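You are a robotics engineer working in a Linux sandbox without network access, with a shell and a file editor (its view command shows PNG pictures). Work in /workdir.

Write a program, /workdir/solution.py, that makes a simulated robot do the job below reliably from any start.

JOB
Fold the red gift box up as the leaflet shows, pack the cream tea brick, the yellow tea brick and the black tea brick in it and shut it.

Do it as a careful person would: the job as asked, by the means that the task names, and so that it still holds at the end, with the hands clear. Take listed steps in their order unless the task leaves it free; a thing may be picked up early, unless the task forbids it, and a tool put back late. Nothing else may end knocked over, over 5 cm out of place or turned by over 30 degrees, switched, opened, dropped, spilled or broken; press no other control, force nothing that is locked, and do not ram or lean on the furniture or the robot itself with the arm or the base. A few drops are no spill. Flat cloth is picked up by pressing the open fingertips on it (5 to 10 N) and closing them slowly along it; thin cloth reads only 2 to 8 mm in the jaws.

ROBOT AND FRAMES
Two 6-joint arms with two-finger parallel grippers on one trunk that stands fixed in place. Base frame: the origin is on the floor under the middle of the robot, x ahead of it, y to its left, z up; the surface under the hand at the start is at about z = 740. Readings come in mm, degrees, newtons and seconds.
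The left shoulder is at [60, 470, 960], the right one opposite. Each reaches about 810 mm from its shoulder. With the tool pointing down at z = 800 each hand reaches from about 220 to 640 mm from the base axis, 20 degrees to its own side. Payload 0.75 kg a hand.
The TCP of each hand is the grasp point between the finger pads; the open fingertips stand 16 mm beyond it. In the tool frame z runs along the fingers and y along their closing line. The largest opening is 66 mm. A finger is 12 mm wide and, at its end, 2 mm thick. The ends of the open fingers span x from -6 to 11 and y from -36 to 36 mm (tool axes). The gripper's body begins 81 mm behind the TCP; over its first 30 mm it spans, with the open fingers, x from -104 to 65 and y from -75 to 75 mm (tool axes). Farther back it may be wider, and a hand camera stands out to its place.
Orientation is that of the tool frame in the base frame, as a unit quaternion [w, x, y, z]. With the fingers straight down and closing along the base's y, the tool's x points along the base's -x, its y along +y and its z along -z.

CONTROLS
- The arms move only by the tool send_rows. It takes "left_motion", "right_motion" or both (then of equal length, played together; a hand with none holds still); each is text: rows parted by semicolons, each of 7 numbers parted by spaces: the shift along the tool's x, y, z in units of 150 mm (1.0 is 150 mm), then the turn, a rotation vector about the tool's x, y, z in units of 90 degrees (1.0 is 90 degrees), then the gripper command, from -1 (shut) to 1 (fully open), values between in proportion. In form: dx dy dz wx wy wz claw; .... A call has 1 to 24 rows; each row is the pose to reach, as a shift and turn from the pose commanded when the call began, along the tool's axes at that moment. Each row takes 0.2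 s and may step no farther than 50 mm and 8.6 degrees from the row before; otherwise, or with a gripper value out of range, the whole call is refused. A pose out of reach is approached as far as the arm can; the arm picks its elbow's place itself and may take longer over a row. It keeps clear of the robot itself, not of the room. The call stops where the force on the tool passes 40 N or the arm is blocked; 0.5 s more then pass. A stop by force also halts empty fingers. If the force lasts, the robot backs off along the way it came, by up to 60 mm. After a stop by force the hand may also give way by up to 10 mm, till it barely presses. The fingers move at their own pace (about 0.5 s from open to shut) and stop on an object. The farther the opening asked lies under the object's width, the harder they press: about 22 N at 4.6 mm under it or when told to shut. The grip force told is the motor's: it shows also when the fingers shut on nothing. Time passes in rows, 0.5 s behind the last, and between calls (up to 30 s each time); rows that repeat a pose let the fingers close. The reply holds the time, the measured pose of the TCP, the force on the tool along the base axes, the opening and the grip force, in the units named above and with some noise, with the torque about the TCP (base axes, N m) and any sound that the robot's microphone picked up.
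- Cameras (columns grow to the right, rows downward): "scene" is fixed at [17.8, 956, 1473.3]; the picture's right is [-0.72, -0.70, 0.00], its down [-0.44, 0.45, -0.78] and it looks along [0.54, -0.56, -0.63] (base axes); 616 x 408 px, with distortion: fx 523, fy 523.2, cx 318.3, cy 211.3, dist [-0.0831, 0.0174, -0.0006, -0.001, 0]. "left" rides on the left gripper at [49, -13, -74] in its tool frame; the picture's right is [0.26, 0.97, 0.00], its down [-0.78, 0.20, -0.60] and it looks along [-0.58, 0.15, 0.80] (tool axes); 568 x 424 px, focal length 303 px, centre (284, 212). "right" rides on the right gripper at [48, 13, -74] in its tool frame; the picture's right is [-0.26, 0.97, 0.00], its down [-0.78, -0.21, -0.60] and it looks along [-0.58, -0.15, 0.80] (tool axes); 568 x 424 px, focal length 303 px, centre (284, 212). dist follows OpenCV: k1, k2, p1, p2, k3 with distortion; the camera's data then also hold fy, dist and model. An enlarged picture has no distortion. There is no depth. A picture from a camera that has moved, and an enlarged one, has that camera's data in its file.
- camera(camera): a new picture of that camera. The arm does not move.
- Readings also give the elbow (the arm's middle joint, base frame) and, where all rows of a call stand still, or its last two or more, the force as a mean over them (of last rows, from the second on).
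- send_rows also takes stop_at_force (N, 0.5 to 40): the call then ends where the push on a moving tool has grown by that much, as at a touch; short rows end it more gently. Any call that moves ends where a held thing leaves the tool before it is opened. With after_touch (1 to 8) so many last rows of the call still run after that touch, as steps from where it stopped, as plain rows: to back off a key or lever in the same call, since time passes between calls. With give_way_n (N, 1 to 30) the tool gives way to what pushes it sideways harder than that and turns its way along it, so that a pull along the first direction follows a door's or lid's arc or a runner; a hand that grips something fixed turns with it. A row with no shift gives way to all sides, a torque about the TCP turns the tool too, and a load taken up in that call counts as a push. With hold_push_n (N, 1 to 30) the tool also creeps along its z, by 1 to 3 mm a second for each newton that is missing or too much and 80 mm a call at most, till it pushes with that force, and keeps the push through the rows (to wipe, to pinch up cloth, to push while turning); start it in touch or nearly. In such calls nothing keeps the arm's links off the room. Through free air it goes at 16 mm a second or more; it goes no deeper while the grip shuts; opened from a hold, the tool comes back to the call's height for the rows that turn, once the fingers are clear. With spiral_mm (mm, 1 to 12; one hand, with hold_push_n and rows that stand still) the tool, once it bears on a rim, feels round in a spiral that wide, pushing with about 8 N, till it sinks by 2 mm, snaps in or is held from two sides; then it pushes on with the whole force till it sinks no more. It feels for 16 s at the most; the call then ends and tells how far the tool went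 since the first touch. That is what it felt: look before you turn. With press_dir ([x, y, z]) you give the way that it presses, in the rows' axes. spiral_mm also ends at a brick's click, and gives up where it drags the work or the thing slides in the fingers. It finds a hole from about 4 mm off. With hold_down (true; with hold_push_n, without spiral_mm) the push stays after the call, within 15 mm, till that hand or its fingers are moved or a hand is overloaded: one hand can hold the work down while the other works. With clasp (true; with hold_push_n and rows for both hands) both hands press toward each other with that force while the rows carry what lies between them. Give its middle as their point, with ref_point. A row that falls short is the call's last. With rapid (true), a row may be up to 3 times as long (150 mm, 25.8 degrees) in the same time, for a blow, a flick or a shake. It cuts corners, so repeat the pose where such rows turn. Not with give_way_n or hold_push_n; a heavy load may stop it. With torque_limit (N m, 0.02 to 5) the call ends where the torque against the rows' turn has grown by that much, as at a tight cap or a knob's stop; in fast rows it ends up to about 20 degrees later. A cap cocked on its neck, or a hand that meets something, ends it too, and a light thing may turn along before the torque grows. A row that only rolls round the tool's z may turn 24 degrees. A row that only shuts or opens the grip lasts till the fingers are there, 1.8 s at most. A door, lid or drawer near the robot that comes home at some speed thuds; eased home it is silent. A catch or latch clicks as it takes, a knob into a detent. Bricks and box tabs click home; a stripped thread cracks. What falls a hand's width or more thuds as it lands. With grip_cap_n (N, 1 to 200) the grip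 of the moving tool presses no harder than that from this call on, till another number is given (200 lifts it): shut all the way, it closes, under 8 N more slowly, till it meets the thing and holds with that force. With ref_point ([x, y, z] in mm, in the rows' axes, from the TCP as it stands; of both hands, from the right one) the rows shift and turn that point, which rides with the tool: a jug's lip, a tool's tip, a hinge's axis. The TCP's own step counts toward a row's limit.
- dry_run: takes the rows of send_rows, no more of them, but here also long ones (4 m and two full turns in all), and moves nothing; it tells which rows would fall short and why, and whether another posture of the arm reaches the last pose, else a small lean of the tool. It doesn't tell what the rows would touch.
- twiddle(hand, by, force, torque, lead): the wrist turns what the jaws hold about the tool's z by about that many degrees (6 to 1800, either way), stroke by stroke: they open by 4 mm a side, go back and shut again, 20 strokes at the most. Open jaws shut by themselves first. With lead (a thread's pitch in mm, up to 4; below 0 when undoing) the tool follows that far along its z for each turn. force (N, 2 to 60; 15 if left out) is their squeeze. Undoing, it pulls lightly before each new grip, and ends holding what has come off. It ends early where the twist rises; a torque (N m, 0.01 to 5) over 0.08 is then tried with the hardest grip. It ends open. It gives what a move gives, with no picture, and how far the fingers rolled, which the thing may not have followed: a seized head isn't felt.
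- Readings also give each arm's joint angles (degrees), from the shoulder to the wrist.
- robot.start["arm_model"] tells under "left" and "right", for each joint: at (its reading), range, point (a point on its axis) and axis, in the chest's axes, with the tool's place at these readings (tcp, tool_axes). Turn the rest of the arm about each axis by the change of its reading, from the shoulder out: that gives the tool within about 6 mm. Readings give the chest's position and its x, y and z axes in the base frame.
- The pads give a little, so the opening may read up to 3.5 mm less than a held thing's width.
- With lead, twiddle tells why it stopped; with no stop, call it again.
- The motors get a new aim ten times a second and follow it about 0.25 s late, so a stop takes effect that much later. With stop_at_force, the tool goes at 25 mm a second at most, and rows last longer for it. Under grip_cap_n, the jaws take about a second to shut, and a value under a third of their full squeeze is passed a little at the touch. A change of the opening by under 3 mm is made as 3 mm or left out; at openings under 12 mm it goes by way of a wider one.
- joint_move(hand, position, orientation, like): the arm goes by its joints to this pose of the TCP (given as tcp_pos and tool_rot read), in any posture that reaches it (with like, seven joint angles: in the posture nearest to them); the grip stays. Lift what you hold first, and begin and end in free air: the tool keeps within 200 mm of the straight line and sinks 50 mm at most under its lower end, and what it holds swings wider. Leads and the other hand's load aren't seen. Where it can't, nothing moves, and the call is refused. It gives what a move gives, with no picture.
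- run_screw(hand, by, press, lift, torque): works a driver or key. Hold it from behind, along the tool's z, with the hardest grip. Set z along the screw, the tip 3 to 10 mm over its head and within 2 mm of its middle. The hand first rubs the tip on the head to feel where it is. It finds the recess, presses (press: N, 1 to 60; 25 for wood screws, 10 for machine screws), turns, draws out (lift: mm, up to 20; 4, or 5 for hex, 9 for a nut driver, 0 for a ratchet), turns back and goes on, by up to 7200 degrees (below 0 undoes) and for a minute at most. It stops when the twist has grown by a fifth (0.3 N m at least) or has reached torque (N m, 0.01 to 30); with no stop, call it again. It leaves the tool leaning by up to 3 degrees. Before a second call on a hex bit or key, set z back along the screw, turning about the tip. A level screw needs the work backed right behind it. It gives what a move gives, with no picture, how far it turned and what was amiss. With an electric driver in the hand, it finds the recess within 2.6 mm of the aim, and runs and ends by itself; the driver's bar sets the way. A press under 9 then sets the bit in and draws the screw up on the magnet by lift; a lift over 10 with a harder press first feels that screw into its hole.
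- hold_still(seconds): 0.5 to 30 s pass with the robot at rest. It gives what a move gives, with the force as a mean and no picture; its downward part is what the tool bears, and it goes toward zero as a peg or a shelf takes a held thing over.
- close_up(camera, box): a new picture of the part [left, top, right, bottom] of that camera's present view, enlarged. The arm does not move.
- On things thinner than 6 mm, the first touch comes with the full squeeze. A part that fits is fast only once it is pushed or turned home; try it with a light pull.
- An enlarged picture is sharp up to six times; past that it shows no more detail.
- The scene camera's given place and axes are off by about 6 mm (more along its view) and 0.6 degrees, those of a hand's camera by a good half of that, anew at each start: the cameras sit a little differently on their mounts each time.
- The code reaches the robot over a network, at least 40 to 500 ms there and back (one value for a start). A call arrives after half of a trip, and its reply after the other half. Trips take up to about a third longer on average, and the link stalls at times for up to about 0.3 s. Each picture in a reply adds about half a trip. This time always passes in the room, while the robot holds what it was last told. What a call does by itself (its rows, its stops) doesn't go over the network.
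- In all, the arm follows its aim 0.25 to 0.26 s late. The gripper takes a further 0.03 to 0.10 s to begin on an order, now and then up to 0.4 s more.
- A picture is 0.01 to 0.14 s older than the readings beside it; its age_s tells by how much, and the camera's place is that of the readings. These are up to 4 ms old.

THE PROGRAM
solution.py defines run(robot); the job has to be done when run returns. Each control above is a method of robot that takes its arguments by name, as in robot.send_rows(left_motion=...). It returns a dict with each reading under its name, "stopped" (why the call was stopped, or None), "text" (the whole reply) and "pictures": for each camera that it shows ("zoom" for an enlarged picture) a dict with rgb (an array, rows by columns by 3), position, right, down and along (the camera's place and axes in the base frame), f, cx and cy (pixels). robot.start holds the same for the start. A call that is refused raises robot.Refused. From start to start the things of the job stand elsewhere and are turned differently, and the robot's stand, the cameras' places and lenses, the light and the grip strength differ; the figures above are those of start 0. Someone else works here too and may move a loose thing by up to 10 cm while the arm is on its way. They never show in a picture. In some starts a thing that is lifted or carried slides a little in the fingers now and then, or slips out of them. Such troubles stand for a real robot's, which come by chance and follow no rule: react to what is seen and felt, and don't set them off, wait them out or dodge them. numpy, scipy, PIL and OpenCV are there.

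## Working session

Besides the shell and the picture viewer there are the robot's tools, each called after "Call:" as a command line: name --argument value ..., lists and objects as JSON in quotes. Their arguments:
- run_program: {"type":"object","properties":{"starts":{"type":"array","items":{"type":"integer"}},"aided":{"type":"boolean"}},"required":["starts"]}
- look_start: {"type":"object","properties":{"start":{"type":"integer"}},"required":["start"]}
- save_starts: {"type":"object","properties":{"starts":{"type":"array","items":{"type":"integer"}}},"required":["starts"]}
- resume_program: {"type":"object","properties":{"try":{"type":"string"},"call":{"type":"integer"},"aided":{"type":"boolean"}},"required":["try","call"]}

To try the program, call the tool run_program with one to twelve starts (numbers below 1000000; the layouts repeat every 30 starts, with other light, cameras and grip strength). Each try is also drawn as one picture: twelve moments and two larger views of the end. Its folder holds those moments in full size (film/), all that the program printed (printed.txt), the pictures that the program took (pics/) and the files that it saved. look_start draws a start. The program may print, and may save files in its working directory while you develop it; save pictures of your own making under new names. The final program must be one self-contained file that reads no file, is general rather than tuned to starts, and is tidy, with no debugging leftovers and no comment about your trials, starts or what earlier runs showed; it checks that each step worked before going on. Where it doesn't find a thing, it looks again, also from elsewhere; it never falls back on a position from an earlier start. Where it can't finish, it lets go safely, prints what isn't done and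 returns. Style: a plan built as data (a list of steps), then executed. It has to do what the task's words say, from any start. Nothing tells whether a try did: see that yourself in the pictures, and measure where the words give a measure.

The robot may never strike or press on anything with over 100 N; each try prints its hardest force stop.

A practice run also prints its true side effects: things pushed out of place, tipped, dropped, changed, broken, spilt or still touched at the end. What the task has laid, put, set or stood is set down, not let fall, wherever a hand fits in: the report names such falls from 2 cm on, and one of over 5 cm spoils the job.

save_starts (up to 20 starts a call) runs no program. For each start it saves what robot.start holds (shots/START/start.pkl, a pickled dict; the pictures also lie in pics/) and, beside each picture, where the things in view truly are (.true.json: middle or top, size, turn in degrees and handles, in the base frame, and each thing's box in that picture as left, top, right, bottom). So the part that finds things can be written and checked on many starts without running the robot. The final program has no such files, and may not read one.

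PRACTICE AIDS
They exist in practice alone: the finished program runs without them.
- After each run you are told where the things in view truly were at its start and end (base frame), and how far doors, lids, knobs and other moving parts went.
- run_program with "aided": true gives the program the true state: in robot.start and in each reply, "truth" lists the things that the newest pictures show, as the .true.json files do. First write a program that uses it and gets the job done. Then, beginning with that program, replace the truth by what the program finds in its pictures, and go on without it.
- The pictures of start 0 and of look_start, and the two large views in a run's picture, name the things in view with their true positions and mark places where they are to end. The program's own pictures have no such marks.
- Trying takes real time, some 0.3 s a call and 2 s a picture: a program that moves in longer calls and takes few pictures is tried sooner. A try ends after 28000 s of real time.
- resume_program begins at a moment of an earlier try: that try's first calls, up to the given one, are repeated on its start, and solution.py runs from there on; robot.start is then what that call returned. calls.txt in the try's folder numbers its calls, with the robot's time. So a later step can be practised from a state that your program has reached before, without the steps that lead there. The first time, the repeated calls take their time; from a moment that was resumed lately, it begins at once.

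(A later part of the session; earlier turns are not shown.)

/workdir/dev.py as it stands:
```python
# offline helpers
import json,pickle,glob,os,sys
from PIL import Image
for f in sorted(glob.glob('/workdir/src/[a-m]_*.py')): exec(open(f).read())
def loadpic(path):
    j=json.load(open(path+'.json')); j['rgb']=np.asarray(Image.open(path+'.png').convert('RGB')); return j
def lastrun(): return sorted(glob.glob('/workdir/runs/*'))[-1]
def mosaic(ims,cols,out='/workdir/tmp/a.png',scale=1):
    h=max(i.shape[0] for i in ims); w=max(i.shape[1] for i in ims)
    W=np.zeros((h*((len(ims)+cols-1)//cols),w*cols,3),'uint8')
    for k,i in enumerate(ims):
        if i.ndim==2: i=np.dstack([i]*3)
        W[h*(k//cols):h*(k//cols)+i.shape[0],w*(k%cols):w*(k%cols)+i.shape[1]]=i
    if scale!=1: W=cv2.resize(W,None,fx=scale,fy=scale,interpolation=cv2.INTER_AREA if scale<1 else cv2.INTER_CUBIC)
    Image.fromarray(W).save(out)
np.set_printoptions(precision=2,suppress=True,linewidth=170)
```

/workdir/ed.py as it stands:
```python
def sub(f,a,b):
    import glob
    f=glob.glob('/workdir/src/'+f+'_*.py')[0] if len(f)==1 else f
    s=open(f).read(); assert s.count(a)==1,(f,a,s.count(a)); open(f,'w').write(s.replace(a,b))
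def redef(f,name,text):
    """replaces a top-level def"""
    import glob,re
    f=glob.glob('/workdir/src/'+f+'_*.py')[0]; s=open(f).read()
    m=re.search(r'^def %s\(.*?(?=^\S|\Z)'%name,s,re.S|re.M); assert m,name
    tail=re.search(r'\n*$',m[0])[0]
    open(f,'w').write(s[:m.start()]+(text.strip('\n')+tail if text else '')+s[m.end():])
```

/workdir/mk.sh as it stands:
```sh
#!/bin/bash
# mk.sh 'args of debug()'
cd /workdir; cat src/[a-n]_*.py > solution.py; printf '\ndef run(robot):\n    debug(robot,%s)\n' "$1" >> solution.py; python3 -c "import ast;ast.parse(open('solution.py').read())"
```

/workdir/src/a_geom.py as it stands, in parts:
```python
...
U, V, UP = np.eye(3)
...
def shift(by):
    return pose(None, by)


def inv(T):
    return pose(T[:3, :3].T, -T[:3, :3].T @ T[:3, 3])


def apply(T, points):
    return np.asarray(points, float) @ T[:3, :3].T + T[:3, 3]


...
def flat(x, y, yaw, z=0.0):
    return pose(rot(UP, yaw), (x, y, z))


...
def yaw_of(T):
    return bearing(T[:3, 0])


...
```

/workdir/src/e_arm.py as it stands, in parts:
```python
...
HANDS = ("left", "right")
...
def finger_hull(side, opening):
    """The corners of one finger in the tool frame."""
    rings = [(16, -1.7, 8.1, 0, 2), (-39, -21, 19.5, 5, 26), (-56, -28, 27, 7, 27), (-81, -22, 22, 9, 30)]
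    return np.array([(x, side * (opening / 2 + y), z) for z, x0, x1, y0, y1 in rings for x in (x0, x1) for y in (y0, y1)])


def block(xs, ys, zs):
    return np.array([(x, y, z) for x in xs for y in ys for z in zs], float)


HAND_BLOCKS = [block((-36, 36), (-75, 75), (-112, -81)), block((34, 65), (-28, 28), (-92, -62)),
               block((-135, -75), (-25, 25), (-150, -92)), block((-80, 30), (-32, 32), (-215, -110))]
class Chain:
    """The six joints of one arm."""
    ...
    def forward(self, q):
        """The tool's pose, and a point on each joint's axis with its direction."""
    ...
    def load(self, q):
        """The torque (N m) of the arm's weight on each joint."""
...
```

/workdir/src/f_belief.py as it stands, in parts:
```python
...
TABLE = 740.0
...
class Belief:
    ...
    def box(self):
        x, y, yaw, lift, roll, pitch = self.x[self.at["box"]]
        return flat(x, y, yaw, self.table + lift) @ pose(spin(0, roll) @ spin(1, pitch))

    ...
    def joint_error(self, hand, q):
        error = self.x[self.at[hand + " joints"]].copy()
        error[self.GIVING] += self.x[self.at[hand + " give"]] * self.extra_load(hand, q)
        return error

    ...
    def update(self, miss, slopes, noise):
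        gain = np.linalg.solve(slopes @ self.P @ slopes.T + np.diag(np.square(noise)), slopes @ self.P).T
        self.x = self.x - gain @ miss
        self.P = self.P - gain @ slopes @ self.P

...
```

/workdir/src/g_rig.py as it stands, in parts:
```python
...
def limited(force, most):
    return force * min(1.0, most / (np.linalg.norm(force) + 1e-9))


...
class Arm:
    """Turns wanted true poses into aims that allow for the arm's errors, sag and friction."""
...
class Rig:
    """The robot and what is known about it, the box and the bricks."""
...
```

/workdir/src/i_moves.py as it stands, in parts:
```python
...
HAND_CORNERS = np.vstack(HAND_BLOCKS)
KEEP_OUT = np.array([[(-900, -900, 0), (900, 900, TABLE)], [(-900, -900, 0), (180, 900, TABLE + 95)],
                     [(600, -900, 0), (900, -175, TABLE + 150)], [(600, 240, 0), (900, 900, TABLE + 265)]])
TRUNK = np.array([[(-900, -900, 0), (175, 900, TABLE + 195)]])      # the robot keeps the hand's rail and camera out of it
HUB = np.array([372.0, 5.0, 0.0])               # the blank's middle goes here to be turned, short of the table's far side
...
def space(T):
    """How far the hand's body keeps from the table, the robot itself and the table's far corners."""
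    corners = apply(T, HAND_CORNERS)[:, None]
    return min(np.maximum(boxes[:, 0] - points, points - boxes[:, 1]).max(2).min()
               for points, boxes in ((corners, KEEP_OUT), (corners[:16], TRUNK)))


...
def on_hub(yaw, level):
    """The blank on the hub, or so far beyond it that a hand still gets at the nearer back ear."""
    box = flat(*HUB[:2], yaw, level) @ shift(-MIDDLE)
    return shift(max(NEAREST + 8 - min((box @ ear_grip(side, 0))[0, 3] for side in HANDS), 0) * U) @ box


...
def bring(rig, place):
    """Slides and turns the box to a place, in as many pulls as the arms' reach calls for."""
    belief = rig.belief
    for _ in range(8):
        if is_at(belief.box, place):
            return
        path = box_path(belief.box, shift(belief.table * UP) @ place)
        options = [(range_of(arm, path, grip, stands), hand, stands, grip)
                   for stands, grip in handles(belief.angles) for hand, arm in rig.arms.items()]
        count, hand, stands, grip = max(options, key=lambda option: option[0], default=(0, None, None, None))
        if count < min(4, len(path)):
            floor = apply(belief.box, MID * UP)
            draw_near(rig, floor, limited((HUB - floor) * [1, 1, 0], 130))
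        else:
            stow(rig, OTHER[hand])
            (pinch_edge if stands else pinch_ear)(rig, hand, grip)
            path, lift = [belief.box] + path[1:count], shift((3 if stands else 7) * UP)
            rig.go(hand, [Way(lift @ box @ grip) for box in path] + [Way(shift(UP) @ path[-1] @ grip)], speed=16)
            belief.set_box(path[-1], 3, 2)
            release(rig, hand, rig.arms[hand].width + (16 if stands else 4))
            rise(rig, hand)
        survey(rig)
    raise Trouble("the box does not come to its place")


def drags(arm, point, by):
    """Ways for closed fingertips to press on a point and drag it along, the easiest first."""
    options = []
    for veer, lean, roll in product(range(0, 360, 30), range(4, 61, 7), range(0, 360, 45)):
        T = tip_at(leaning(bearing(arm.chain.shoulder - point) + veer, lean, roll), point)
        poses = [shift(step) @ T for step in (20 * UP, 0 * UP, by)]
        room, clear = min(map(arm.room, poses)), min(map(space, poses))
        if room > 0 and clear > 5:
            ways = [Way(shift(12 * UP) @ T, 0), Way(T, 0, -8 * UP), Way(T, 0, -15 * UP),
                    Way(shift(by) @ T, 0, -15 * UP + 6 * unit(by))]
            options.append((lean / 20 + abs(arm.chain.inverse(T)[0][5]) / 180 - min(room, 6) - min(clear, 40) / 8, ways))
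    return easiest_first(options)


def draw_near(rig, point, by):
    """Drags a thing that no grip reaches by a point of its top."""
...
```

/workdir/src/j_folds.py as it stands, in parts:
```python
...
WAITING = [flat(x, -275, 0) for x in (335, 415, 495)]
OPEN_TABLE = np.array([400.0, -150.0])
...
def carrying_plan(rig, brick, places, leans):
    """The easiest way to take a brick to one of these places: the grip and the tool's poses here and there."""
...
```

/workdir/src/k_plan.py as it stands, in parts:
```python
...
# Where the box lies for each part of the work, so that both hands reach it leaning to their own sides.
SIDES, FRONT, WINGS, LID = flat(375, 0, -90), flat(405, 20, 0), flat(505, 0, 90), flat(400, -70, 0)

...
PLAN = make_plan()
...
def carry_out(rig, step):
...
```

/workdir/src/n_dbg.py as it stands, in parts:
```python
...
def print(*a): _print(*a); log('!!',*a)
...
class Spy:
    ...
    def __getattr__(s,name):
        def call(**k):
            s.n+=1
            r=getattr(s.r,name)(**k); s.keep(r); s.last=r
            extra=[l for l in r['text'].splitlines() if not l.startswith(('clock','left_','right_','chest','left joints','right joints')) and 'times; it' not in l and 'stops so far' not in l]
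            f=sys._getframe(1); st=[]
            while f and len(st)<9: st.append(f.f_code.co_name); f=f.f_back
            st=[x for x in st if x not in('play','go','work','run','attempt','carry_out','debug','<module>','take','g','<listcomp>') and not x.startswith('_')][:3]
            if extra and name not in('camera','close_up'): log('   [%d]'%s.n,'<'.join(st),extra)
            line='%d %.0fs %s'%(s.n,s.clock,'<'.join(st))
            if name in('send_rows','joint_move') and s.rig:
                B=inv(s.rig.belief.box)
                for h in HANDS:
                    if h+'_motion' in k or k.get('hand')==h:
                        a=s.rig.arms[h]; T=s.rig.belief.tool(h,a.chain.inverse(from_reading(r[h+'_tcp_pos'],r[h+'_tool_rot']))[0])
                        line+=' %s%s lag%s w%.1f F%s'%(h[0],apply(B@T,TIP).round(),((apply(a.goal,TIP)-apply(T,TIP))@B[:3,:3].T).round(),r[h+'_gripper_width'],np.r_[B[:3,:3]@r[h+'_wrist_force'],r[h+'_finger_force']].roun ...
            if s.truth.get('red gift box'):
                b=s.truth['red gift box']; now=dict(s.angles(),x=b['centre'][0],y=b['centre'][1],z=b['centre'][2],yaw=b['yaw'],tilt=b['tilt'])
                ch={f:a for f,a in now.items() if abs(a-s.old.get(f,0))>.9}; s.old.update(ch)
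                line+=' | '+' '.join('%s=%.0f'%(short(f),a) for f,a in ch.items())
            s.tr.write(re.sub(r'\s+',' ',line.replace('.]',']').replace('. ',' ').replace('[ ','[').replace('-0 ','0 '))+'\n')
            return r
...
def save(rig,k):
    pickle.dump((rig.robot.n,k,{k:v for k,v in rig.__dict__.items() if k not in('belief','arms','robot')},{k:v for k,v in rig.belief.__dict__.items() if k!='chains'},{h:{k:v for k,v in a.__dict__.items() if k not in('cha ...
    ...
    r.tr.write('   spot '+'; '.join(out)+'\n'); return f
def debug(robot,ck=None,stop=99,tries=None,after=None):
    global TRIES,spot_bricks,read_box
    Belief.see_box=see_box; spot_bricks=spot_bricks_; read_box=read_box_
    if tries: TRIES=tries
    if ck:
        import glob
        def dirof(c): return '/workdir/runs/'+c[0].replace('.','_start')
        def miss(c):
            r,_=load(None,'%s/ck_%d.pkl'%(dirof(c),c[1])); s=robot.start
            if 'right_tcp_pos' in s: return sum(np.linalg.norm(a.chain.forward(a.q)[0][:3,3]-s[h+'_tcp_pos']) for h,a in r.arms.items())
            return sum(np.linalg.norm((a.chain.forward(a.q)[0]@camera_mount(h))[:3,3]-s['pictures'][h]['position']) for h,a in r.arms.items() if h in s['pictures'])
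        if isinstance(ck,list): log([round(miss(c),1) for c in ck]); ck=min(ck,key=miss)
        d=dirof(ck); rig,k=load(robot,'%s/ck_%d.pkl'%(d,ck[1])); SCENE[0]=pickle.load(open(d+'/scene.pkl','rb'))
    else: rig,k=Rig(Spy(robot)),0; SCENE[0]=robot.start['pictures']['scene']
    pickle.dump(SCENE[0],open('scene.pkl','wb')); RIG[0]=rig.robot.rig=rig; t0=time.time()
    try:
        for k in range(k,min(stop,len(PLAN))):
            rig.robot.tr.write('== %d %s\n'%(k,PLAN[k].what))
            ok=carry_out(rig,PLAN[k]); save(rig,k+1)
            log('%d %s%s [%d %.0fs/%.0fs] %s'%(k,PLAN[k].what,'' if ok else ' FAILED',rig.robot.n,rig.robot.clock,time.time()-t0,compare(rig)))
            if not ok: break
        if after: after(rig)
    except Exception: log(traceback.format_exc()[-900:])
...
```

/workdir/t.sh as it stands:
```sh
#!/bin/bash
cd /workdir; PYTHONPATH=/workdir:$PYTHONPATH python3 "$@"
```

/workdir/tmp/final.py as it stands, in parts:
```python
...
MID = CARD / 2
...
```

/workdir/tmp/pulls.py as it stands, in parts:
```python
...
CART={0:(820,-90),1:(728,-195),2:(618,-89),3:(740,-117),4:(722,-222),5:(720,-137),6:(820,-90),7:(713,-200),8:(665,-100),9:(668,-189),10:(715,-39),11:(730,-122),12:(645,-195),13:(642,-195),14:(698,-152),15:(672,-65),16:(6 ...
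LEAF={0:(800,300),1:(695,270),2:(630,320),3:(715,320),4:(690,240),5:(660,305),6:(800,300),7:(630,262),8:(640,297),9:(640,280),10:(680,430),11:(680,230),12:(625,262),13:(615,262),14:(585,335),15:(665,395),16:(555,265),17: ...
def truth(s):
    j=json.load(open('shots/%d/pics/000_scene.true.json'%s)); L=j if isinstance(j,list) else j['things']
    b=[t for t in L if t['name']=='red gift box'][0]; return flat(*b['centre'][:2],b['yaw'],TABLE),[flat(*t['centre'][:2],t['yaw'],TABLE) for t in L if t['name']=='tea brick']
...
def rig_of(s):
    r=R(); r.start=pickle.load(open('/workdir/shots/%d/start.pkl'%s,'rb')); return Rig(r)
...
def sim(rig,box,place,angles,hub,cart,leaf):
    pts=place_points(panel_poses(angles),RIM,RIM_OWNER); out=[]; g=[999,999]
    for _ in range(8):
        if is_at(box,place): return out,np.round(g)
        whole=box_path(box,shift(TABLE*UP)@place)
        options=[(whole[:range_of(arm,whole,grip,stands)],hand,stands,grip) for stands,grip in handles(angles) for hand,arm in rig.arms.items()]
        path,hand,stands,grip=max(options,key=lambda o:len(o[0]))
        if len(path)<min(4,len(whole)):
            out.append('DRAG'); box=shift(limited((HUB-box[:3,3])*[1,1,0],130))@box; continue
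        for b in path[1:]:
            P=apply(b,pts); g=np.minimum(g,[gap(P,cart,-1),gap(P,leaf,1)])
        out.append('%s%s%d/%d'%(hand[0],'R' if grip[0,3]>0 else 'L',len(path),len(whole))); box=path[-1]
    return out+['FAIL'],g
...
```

```bash
cd /workdir; cat > tmp/e7.py <<'E'
from ed import *
sub('k','flat(375, 0, -90)','flat(362, 0, -90)')
sub('n',"and 'times; it' not in l","and 'times; it' not in l and 'every row' not in l")
sub('n','''def debug(robot''','''POSES=[]; STEP=[0]; _aim=Arm.aim_for
def aim_for_(arm,q,push):
    rig=RIG[0]
    if rig and rig.arms[arm.hand] is arm: POSES.append((STEP[0],rig.robot.n+1,arm.hand,np.float32(q+arm.belief.joint_error(arm.hand,q)),arm.opening))
    return _aim(arm,q,push)
Arm.aim_for=aim_for_
def debug(robot''')
sub('n',"            ok=carry_out(rig,PLAN[k]); save(rig,k+1)","            STEP[0]=k; ok=carry_out(rig,PLAN[k]); save(rig,k+1); pickle.dump((POSES,{h:a.chain.__dict__ for h,a in rig.arms.items()}),open('poses.pkl','wb'))")
E
./t.sh tmp/e7.py; cat > tmp/pulls2.py <<'E'
exec(open('tmp/pulls.py').read().split("if __name__")[0])
rig=rig_of(0); A=dict(rig.belief.angles); rng=np.random.default_rng(0)
from collections import Counter
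c=Counter()
for k in range(150):
    b=flat(rng.uniform(240,590),rng.uniform(-20,400),rng.uniform(-180,180),TABLE)
    o,_=sim(rig,b,SIDES,A,HUB,CART[0],LEAF[0]); c[len(o)]+=1
    if 'FAIL' in o or len(o)>3: print(b[:2,3].round(),round(yaw_of(b)),o)
print(c)
E
./t.sh tmp/pulls2.py; ./mk.sh 'tries=4'
```

```text
[345. 158.] -170 ['lL9/35', 'DRAG', 'DRAG', 'DRAG', 'DRAG', 'DRAG', 'DRAG', 'DRAG', 'FAIL']
[410. 354.] 156 ['lL13/60', 'DRAG', 'rL10/39', 'rR31/31']
[269. 330.] 103 ['DRAG', 'DRAG', 'rL27/56', 'rR31/31']
[394. 381.] 0 ['DRAG', 'DRAG', 'lR11/42', 'lR4/32', 'lL29/29']
[389. 240.] 178 ['lL9/44', 'DRAG', 'rL5/33', 'rR29/29']
[250. 282.] -174 ['lL21/50', 'DRAG', 'DRAG', 'DRAG', 'DRAG', 'DRAG', 'DRAG', 'DRAG', 'FAIL']
[265. 190.] 88 ['DRAG', 'DRAG', 'rL38/55', 'lL19/19']
[304. 384.] 108 ['DRAG', 'lL16/68', 'lR30/53', 'rR25/25']
[279. 151.] -180 ['lL11/42', 'DRAG', 'rL5/34', 'DRAG', 'rL5/34', 'DRAG', 'rL5/34', 'DRAG', 'FAIL']
[378. 397.] 153 ['lL20/65', 'DRAG', 'rL11/40', 'rR31/31']
[330.  11.] -174 ['rL6/34', 'DRAG', 'DRAG', 'DRAG', 'DRAG', 'DRAG', 'DRAG', 'DRAG', 'FAIL']
Counter({2: 81, 1: 46, 3: 12, 4: 6, 9: 4, 5: 1})
```

Call:
run_program --starts '[24,27]' --aided true

```text
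start 24: the program ran to its end; ended at 1904 s after 1135 calls; force stops 0; side effects: none; picture: runs/110_start24/film.png
truly, at the start (base frame, mm): red gift box middle [286.0, 60.0, 741.0], turned 11.0 degrees; tea brick middle [237.0, -207.0, 749.0], turned 102.0 degrees; red gift box inside top [285.0, 62.0, 743.0], turned 11.0 degrees; tea brick middle [277.0, -349.0, 749.0], turned -170.0 degrees; tea brick middle [522.0, -161.0, 749.0], turned 47.0 degrees; red gift box front wall middle [302.0, -22.0, 741.0], turned to -0.0 degrees (shut 90.0, open 0.0); samples carton middle [705.0, -360.0, 815.0], turned -87.0 degrees; red gift box wall top middle [307.0, -48.0, 741.0], turned to -0.0 degrees (shut 90.0, open 0.0); red gift box inner wall middle [312.0, -73.0, 741.0], turned to -0.0 degrees (shut 90.0, open 0.0); red gift box back wall middle [269.0, 143.0, 741.0], turned to -0.0 degrees (shut 90.0, open 0.0); red gift box left front ear middle [181.0, -49.0, 741.0], turned to -0.0 degrees (shut 90.0, open 0.0); red gift box right side middle [407.0, 84.0, 741.0], turned to 0.0 degrees (shut 90.0, open 0.0); red gift box right front ear middle [424.0, -1.0, 741.0], turned to -0.0 degrees (shut 90.0, open 0.0); red gift box right back ear middle [391.0, 166.0, 741.0], turned to 0.0 degrees (shut 90.0, open 0.0); red gift box lid middle [254.0, 221.0, 741.0], turned to -0.0 degrees (shut 90.0, open 0.0); red gift box right lid wing middle [365.0, 245.0, 741.0], turned to 0.0 degrees (shut 90.0, open 0.0)
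truly, at the end (base frame, mm): red gift box middle [410.0, -73.0, 741.0], turned 0.0 degrees; red gift box inside top [410.0, -71.0, 743.0], turned 0.0 degrees; red gift box wall top middle [411.0, -131.0, 787.0], turned to 86.9 degrees (shut 90.0, open 0.0); red gift box left lid wing middle [313.0, -69.0, 770.0], turned to 88.6 degrees (shut 90.0, open 0.0); red gift box left side middle [308.0, -73.0, 764.0], turned to 89.1 degrees (shut 90.0, open 0.0); red gift box lid flap middle [411.0, -123.0, 768.0], turned to 86.6 degrees (shut 90.0, open 0.0); red gift box front wall middle [411.0, -134.0, 764.0], turned to 89.3 degrees (shut 90.0, open 0.0); red gift box inner wall middle [411.0, -127.0, 765.0], turned to 92.2 degrees (shut 90.0, open 0.0); red gift box lid middle [410.0, -65.0, 786.0], turned to 92.8 degrees (shut 90.0, open 0.0); leaflet middle [636.0, 344.0, 873.0], turned -79.0 degrees; red gift box back wall middle [410.0, -10.0, 764.0], turned to 87.2 degrees (shut 90.0, open 0.0); red gift box right side middle [512.0, -72.0, 764.0], turned to 89.6 degrees (shut 90.0, open 0.0)
truly, parts that move: red gift box front wall turns from 90 (shut) to 0 (open) degrees: -0 at the start, -0 to 90.6 on the way, 89.3 at the end; red gift box wall top turns from 90 (shut) to 0 (open) degrees: -0 at the start, -0 to 98.9 on the way, 86.9 at the end; red gift box inner wall turns from 90 (shut) to 0 (open) degrees: -0 at the start, -0 to 109.6 on the way, 92.2 at the end; red gift box back wall turns from 90 (shut) to 0 (open) degrees: -0 at the start, -1.5 to 90.7 on the way, 87.2 at the end; red gift box left front ear turns from 90 (shut) to 0 (open) degrees: -0 at the start, -42.4 to 136.6 on the way, 89.6 at the end; red gift box right side turns from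 90 (shut) to 0 (open) degrees: 0 at the start, -0.8 to 150.8 on the way, 89.6 at the end; red gift box right front ear turns from 90 (shut) to 0 (open) degrees: -0 at the start, -42.3 to 136.3 on the way, 89.6 at the end; red gift box right back ear turns from 90 (shut) to 0 (open) degrees: 0 at the start, -42.2 to 172 on the way, 89.4 at the end
lock the front wall: the right hand does not hold what it should (opening 21 mm)

start 27: the program ran to its end; ended at 1682 s after 1010 calls; force stops 0; side effects: none; picture: runs/110_start27/film.png
truly, at the start (base frame, mm): red gift box middle [448.0, 191.0, 741.0], turned 44.0 degrees; tea brick middle [213.0, 66.0, 749.0], turned -14.0 degrees; red gift box inside top [447.0, 192.0, 743.0], turned 44.0 degrees; tea brick middle [271.0, -179.0, 749.0], turned 65.0 degrees; tea brick middle [442.0, -110.0, 749.0], turned -59.0 degrees; red gift box back wall middle [390.0, 251.0, 741.0], turned to -0.0 degrees (shut 90.0, open 0.0); red gift box lid middle [335.0, 308.0, 741.0], turned to -0.0 degrees (shut 90.0, open 0.0); red gift box right back ear middle [479.0, 337.0, 741.0], turned to 0.0 degrees (shut 90.0, open 0.0); red gift box right lid wing middle [415.0, 389.0, 741.0], turned to 0.0 degrees (shut 90.0, open 0.0); red gift box lid flap middle [283.0, 362.0, 741.0], turned to 0.0 degrees (shut 90.0, open 0.0); red gift box left lid wing middle [251.0, 231.0, 741.0], turned to 0.0 degrees (shut 90.0, open 0.0); red gift box left back ear middle [301.0, 165.0, 741.0], turned to 0.0 degrees (shut 90.0, open 0.0); red gift box right side middle [538.0, 277.0, 741.0], turned to 0.0 degrees (shut 90.0, open 0.0); red gift box left front ear middle [419.0, 42.0, 741.0], turned to -0.0 degrees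 (shut 90.0, open 0.0); red gift box left side middle [359.0, 104.0, 741.0], turned to 0.0 degrees (shut 90.0, open 0.0); red gift box front wall middle [506.0, 130.0, 741.0], turned to -0.0 degrees (shut 90.0, open 0.0)
truly, at the end (base frame, mm): red gift box middle [404.0, -77.0, 741.0], turned 3.0 degrees; red gift box wall top middle [407.0, -135.0, 786.0], turned to 91.9 degrees (shut 90.0, open 0.0); red gift box left lid wing middle [308.0, -77.0, 770.0], turned to 91.6 degrees (shut 90.0, open 0.0); red gift box left side middle [303.0, -81.0, 764.0], turned to 89.5 degrees (shut 90.0, open 0.0); red gift box lid flap middle [407.0, -127.0, 768.0], turned to 86.5 degrees (shut 90.0, open 0.0); red gift box front wall middle [407.0, -139.0, 764.0], turned to 89.3 degrees (shut 90.0, open 0.0); red gift box inner wall middle [407.0, -132.0, 764.0], turned to 87.3 degrees (shut 90.0, open 0.0); red gift box lid middle [404.0, -70.0, 786.0], turned to 93.0 degrees (shut 90.0, open 0.0); red gift box back wall middle [402.0, -14.0, 764.0], turned to 87.2 degrees (shut 90.0, open 0.0); red gift box right side middle [506.0, -73.0, 764.0], turned to 90.5 degrees (shut 90.0, open 0.0); leaflet middle [673.0, 593.0, 873.0], turned -85.0 degrees; lid core middle [255.0, -530.0, 758.0], turned -84.0 degrees
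truly, parts that move: red gift box back wall turns from 90 (shut) to 0 (open) degrees: -0 at the start, -1.1 to 90.7 on the way, 87.2 at the end; red gift box lid turns from 90 (shut) to 0 (open) degrees: -0 at the start, -0 to 93 on the way, 93 at the end; red gift box right back ear turns from 90 (shut) to 0 (open) degrees: 0 at the start, -57 to 172 on the way, 89.4 at the end; red gift box right lid wing turns from 90 (shut) to 0 (open) degrees: 0 at the start, 0 to 172 on the way, 91.8 at the end; red gift box lid flap turns from 90 (shut) to 0 (open) degrees: 0 at the start, 0 to 105.1 on the way, 86.5 at the end; red gift box left lid wing turns from 90 (shut) to 0 (open) degrees: 0 at the start, 0 to 172 on the way, 91.6 at the end; red gift box left back ear turns from 90 (shut) to 0 (open) degrees: 0 at the start, -48.5 to 172 on the way, 89.3 at the end; red gift box right side turns from 90 (shut) to 0 (open) degrees: 0 at the start, -0.8 to 154.7 on the way, 90.5 at the end
```

```bash
cd /workdir; cat > tmp/e8.py <<'E'
from ed import *
sub('i','''            floor = apply(belief.box, MID * UP)
            draw_near(rig, floor, limited((HUB - floor) * [1, 1, 0], 130))
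''','''            to_hub = on_hub(yaw_of(belief.box), belief.table) - belief.box
            draw_near(rig, apply(belief.box, MID * UP), limited(to_hub[:3, 3], 130))
''')
s=open('tmp/pulls.py').read()
s=s.replace("limited((HUB-box[:3,3])*[1,1,0],130)","limited((on_hub(yaw_of(box),TABLE)-box)[:3,3],130)"); open('tmp/pulls.py','w').write(s)
E
./t.sh tmp/e8.py; sed -i 's/range(150)/range(300)/' tmp/pulls2.py; ./t.sh tmp/pulls2.py | tail -12; cat > tmp/clr.py <<'E'
from dev import *
P,cd=pickle.load(open('runs/%s/poses.pkl'%sys.argv[1],'rb'))
ch={}
for h in HANDS: ch[h]=Chain.__new__(Chain); ch[h].__dict__.update(cd[h])
def dense(c,n=4):
    s=np.linspace(0,1,n); a,b=c.min(0),c.max(0); return block(*[a[i]+s*(b[i]-a[i]) for i in range(3)])
HP=np.vstack([dense(b) for b in HAND_BLOCKS])
def carton(c):
    T=inv(flat(*c,-87,TABLE)); return lambda X:(np.abs(apply(T,X)-[0,0,75])-[125,80,75]).max(1).min()
def leaflet(c,yaw):
    T=inv(flat(*c,yaw,TABLE))
    def f(X):
        Y=apply(T,X); return np.maximum(np.abs(Y[:,0])-210,(np.abs(Y[:,1])*265+Y[:,2]*96.5-265*96.5)/282).min()
    return f
OB={'c27':carton((705,-160)),'c24':carton((705,-360)),'l24':leaflet((636,344),-79),'l28':leaflet((606,491),-88),'lW':leaflet((605,344),-88)}
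best={}
for k,n,h,q,op in P[::2]:
    T=ch[h].forward(q)[0]; X=apply(T,np.vstack([HP,finger_hull(1,op),finger_hull(-1,op)]))
    for o,f in OB.items():
        d=f(X)
        if d<best.get((k,o),(1e9,))[0]: best[k,o]=(d,h[0],n)
for k in sorted({k for k,_ in best}):
    if min(best[k,o][0] for o in OB)<45: print(k,PLAN[k].what[:28].ljust(28),'  '.join('%s %4.0f%s%-4d'%(o,*best[k,o]) for o in OB))
E
./t.sh tmp/clr.py 110_start24; echo; ./t.sh tmp/clr.py 110_start27; grep -h "!!\|^   \[" runs/110_start2[47]/log.txt | cut -c1-200
```

```text
[304. 384.] 108 ['DRAG', 'lL15/67', 'lR30/53', 'rR25/25']
[252. 395.] 114 ['DRAG', 'lL16/67', 'rL23/52', 'rR31/31']
[368. 334.] 2 ['lR15/60', 'DRAG', 'lR7/35', 'lL29/29']
Counter({2: 149, 1: 107, 3: 41, 4: 3})
3 lay the third brick aside    c27   29r137   c24   49r137   l24  164l134   l28  158l134   lW  152l134 
4 calibrate the arms at the wo c27   57l161   c24   91r235   l24    6l160   l28   31l162   lW  -24l160 
5 start the left side          c27   82l254   c24  166r267   l24   86l249   l28   71l244   lW   34l249 
7 fold the left side up        c27   99r324   c24   99r324   l24   82l304   l28   45l304   lW   39l304 
10 turn the left back ear in    c27  110l423   c24  130r428   l24   35l419   l28   35l415   lW  -20l419 
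11 square the left back ear     c27  121l451   c24  134r457   l24   79l450   l28   53l450   lW   27l451 
13 turn the right back ear in   c27   32r513   c24   44r513   l24  113r513   l28  107l504   lW   93r513 
15 start the front wall         c27   55r598   c24   79r607   l24   63l570   l28   48l567   lW    7l570 
16 bend the inner wall          c27   52r628   c24   42r628   l24   96l632   l28   69l629   lW   45l629 
17 lock the front wall          c27   71r688   c24   64r662   l24   56l734   l28   41l759   lW   -2l734 
18 start the lid                c27  -11r803   c24   70r808   l24    4l825   l28   21l822   lW  -12l822 
21 fold the flap up             c27  -12r929   c24   68r930   l24   40l952   l28   10l952   lW    4l952 
22 raise the back wall          c27   96r985   c24   85r985   l24   58l988   l28   25l988   lW   17l988 
27 tuck the lid in              c27   67l1090  c24   71r1095  l24   50l1077  l28   18l1077  lW    8l1077

2 lay the second brick aside   c27   45r85    c24   48r84    l24  124r90    l28  158l82    lW  145r90  
4 calibrate the arms at the wo c27   92r193   c24   92r193   l24   76l150   l28   76l147   lW   21l150 
5 start the left side          c27   83l212   c24  166r225   l24   86l206   l28   72l202   lW   34l206 
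7 fold the left side up        c27   96r282   c24   93r282   l24   81l262   l28   45l262   lW   39l262 
10 turn the left back ear in    c27  113l379   c24  130r384   l24   33l375   l28   34l371   lW  -20l375 
11 square the left back ear     c27  122l407   c24  132r413   l24   79l406   l28   51l406   lW   28l407 
15 start the front wall         c27   54r554   c24   81r563   l24   63l526   l28   52l523   lW    6l526 
16 bend the inner wall          c27   48r589   c24   37r582   l24   91l588   l28   63l585   lW   42l591 
17 lock the front wall          c27   67r639   c24   62r612   l24   52l611   l28   37l630   lW   -5l611 
18 start the lid                c27  -13r676   c24   70r681   l24   -0l698   l28   19l695   lW  -16l695 
21 fold the flap up             c27  -13r803   c24   76r803   l24   40l828   l28    9l828   lW    3l828 
22 raise the back wall          c27   57l868   c24   85r860   l24   38l866   l28   13l866   lW   -3l867 
27 tuck the lid in              c27   73l973   c24   68r970   l24   84l957   l28   78l951   lW   29l957 
   [678] send<follow<roll_over ['stopped in row 2 (right hand): the held thing left the tool; the commanded pose is now the measured one']
!! lock the front wall: the right hand does not hold what it should (opening 21 mm)
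   [776] send<seat_tabs<lock_front ['heard: click, click']
   [634] send<follow<roll_over ['stopped in row 2 (right hand): the held thing left the tool; the commanded pose is now the measured one']
   [649] send<seat_tabs<lock_front ['heard: click, click']
```

```bash
cd /workdir; cat > tmp/e9.py <<'E'
from ed import *
sub('i','''KEEP_OUT = np.array([[(-900, -900, 0), (900, 900, TABLE)], [(-900, -900, 0), (180, 900, TABLE + 95)],
                     [(600, -900, 0), (900, -175, TABLE + 150)], [(600, 240, 0), (900, 900, TABLE + 265)]])
''','''# The table, the robot's stand, and the table's far side, where a carton stands to the right and the leaflet to the left.
KEEP_OUT = np.array([[(-900, -900, 0), (900, 900, TABLE)], [(-900, -900, 0), (180, 900, TABLE + 95)],
                     [(622, -900, 0), (900, -35, TABLE + 150)], [(610, 140, 0), (900, 900, TABLE + 265)],
                     [(565, 260, 0), (900, 900, TABLE + 265)]])
''')
sub('i',"the robot itself and the table's far corners.","the robot itself and what stands on the table's far side.")
E
./t.sh tmp/e9.py; ./t.sh tmp/pulls.py; cat > tmp/bk.py <<'E'
exec(open('tmp/pulls.py').read().split("if __name__")[0])
rig=rig_of(0); Rig.allows=lambda *a:True
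places=[shift(TABLE*UP)@T@flat(0,0,t) for T in WAITING[1:2] for t in (0,180)]
def kind(b):
    p=carrying_plan(rig,b,places,(0,15,-15,28,-28,38))
    if p: return 'p'
    by=limited(np.r_[OPEN_TABLE-b[:2,3],0],120)
    return 'drag%s'%[len(drags(rig.arms[h],apply(b,18*UP),by)) for h in HANDS]
for s in range(30):
    for b in truth(s)[1]:
        k=kind(b)
        if k!='p': print(s,b[:2,3],round(yaw_of(b)),k)
for x in (700,660,620,580):
    print(x,[(y,kind(flat(x,y,40,TABLE))) for y in (150,50,-50,-130,-250,-350)])
E
./t.sh tmp/bk.py
```

```text
0 [381. 175.] -75 (['lL16/16'], array([202., 185.]))
1 [387. 236.] -19 (['lL47/47'], array([160., 118.]))
2 [371. 260.] 7 (['DRAG', 'lR4/45', 'lR7/42', 'DRAG', 'lL31/31'], array([  8., 124.]))
3 [504. 251.] 17 (['lL58/58'], array([128.,  82.]))
4 [361.  93.] 20 (['lR16/46', 'lL32/32'], array([162., 165.]))
5 [376. 238.] -142 (['lR20/36', 'lL18/18'], array([118., 132.]))
6 [385. 167.] -95 (['lL16/16'], array([202., 178.]))
7 [448. 174.] 41 (['lL56/56'], array([139.,  57.]))
8 [295. 180.] -66 (['lL29/29'], array([ 52., 110.]))
9 [430. 183.] 19 (['lL52/52'], array([101.,  88.]))
10 [475. 286.] -21 (['lL52/52'], array([97., 23.]))
11 [417. 331.] 42 (['lR40/70', 'lL32/32'], array([120.,  80.]))
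12 [406. 112.] 31 (['lR19/49', 'lL32/32'], array([ 80., 123.]))
13 [295. 214.] 11 (['lR25/55', 'lL32/32'], array([ 90., 115.]))
14 [372. 212.] -50 (['lL37/37'], array([109.,  -3.]))
15 [490. 231.] 3 (['lL53/53'], array([54., 53.]))
16 [312. 222.] -167 (['lL16/41', 'rR26/26'], array([56., 78.]))
17 [406. 301.] -121 (['lR25/37', 'lL14/14'], array([ 62., 124.]))
18 [377. 296.] 20 (['lR8/62', 'DRAG', 'DRAG', 'lL34/34'], array([ 39., 120.]))
19 [427. 210.] 11 (['lL53/53'], array([55., 74.]))
20 [442. 213.] -76 (['lL20/20'], array([109.,   7.]))
21 [374. 186.] -10 (['lR9/46', 'DRAG', 'lL27/27'], array([ 94., 102.]))
22 [422. 183.] -21 (['lL42/42'], array([79., 26.]))
23 [358. 207.] -119 (['lR16/29', 'lL14/14'], array([101., 101.]))
24 [286.  60.] 11 (['lR16/46', 'lL32/32'], array([93.,  9.]))
25 [328. 130.] -111 (['lL20/20'], array([ 48., 195.]))
26 [286. 126.] -99 (['lL14/14'], array([56., 70.]))
27 [448. 191.] 44 (['lL58/58'], array([ 0., 96.]))
28 [270. 237.] 33 (['lR33/63', 'lL32/32'], array([26., 71.]))
29 [400. 256.] 40 (['lR33/63', 'lL32/32'], array([56., 82.]))
(['lL34/34'], array([10.,  9.]))
(['rL38/38'], array([49., 19.]))
(['rL35/35'], array([60., 37.]))
3 [593. -39.] -112 drag[12, 29]
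4 [551. -73.] 56 drag[12, 118]
5 [ 566. -131.] -164 drag[0, 96]
6 [596. -43.] -177 drag[4, 29]
6 [ 617. -207.] -83 drag[0, 16]
8 [477.   2.] -142 drag[74, 183]
10 [562.  37.] 72 drag[60, 13]
11 [421.  11.] -129 drag[73, 259]
12 [551. -61.] 58 drag[14, 101]
14 [596. -49.] 42 drag[5, 29]
20 [ 567. -118.] 17 drag[0, 96]
25 [579. -27.] 153 drag[15, 36]
27 [213.  66.] -14 drag[41, 50]
700 [(150, 'drag[0, 0]'), (50, 'drag[0, 0]'), (-50, 'drag[0, 0]'), (-130, 'drag[0, 0]'), (-250, 'drag[0, 0]'), (-350, 'drag[0, 0]')]
660 [(150, 'drag[0, 0]'), (50, 'drag[0, 0]'), (-50, 'drag[0, 0]'), (-130, 'drag[0, 0]'), (-250, 'drag[0, 0]'), (-350, 'drag[0, 0]')]
620 [(150, 'drag[5, 0]'), (50, 'drag[20, 0]'), (-50, 'drag[0, 12]'), (-130, 'drag[0, 11]'), (-250, 'drag[0, 12]'), (-350, 'drag[0, 9]')]
580 [(150, 'drag[30, 0]'), (50, 'drag[41, 0]'), (-50, 'drag[12, 38]'), (-130, 'drag[0, 69]'), (-250, 'drag[0, 70]'), (-350, 'drag[0, 73]')]
```

```bash
cd /workdir; cat > tmp/e10.py <<'E'
from ed import *
sub('i','''# The table, the robot's stand, and the table's far side, where a carton stands to the right and the leaflet to the left.
KEEP_OUT = np.array([[(-900, -900, 0), (900, 900, TABLE)], [(-900, -900, 0), (180, 900, TABLE + 95)],
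                     [(622, -900, 0), (900, -35, TABLE + 150)], [(610, 140, 0), (900, 900, TABLE + 265)],
                     [(565, 260, 0), (900, 900, TABLE + 265)]])
''','''# The table and the robot's stand; and the table's far side, with a carton to the right and the leaflet to the left.
KEEP_OUT = np.array([[(-900, -900, 0), (900, 900, TABLE)], [(-900, -900, 0), (180, 900, TABLE + 95)]])
FAR_SIDE = np.array([[(622, -900, 0), (900, -35, TABLE + 150)], [(610, 140, 0), (900, 900, TABLE + 265)],
                     [(565, 260, 0), (900, 900, TABLE + 265)]])
''')
redef('i','space','''
def space(T, free=0.0):
    """How far the hand's body keeps from the table, the robot itself and the far side, which is free up to some x."""
    corners = apply(T, HAND_CORNERS)[:, None]
    return min(np.maximum(boxes[:, 0] - points, points - boxes[:, 1]).max(2).min()
               for points, boxes in ((corners, KEEP_OUT), (corners[:16], TRUNK), (corners, np.maximum(FAR_SIDE, (free, -900, 0)))))
''')
sub('i','min(map(space, poses))\n        if room > 0','min(space(T, point[0] + 25) for T in poses)\n        if room > 0')
sub('i','''        if count < min(4, len(path)):
            to_hub = on_hub(yaw_of(belief.box), belief.table) - belief.box
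            draw_near(rig, apply(belief.box, MID * UP), limited(to_hub[:3, 3], 130))
''','''        to_hub = (on_hub(yaw_of(belief.box), belief.table) - belief.box)[:3, 3]
        if count < min(4 if np.linalg.norm(to_hub) < 30 else 12, len(path)):
            draw_near(rig, apply(belief.box, MID * UP), limited(to_hub, 130))
''')
s=open('tmp/pulls.py').read()
s=s.replace("len(path)<min(4,len(whole))","len(path)<min(4 if np.linalg.norm((on_hub(yaw_of(box),TABLE)-box)[:3,3])<30 else 12,len(whole))")
s=s.replace("out.append('DRAG');","out.append('DRAG'+str([len(drags(a,apply(box,UP),limited((on_hub(yaw_of(box),TABLE)-box)[:3,3],130))) for a in rig.arms.values()]));"); open('tmp/pulls.py','w').write(s)
E
./t.sh tmp/e10.py; awk 'length>128' src/[a-k]*.py; ./t.sh tmp/pulls.py | grep DRAG; ./t.sh tmp/bk.py | tail -4; sed -i 's/range(300)/range(150)/' tmp/pulls2.py; ./t.sh tmp/pulls2.py | tail -22
```

```text
               for points, boxes in ((corners, KEEP_OUT), (corners[:16], TRUNK), (corners, np.maximum(FAR_SIDE, (free, -900, 0)))))
2 [371. 260.] 7 (['DRAG[501, 0]', 'DRAG[308, 37]', 'lL34/34'], array([  8., 158.]))
18 [377. 296.] 20 (['DRAG[508, 0]', 'DRAG[370, 2]', 'DRAG[146, 180]', 'lL34/34'], array([ 39., 193.]))
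21 [374. 186.] -10 (['DRAG[434, 0]', 'DRAG[187, 176]', 'lL27/27'], array([ 94., 139.]))
700 [(150, 'drag[16, 0]'), (50, 'drag[0, 0]'), (-50, 'drag[0, 0]'), (-130, 'drag[0, 5]'), (-250, 'drag[0, 31]'), (-350, 'drag[0, 34]')]
660 [(150, 'drag[31, 0]'), (50, 'drag[8, 0]'), (-50, 'drag[0, 3]'), (-130, 'drag[0, 28]'), (-250, 'drag[0, 38]'), (-350, 'drag[0, 38]')]
620 [(150, 'drag[27, 0]'), (50, 'drag[31, 0]'), (-50, 'drag[0, 22]'), (-130, 'drag[0, 26]'), (-250, 'drag[0, 38]'), (-350, 'drag[0, 35]')]
580 [(150, 'drag[32, 0]'), (50, 'drag[41, 0]'), (-50, 'drag[12, 38]'), (-130, 'drag[0, 69]'), (-250, 'drag[0, 70]'), (-350, 'drag[0, 73]')]
[378. 362.] 22 ['lR12/68', 'DRAG[453, 0]', 'DRAG[170, 51]', 'lL36/36']
[304. 384.] 108 ['DRAG[454, 0]', 'lL15/67', 'lR30/53', 'rR25/25']
Counter({2: 85, 1: 40, 3: 23, 4: 2})
```

```bash
cd /workdir; cat > tmp/e11.py <<'E'
from ed import *
redef('i','space','''
def space(T, free=0.0):
    """How far the hand's body keeps from the table, the robot itself and the far side, which is free up to some x."""
    corners, far_side = apply(T, HAND_CORNERS)[:, None], np.maximum(FAR_SIDE, (free, -900, 0))
    return min(np.maximum(boxes[:, 0] - points, points - boxes[:, 1]).max(2).min()
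               for points, boxes in ((corners, KEEP_OUT), (corners[:16], TRUNK), (corners, far_side)))
''')
E
./t.sh tmp/e11.py
./mk.sh 'stop=5,tries=3'
```

```text
(no output)
```

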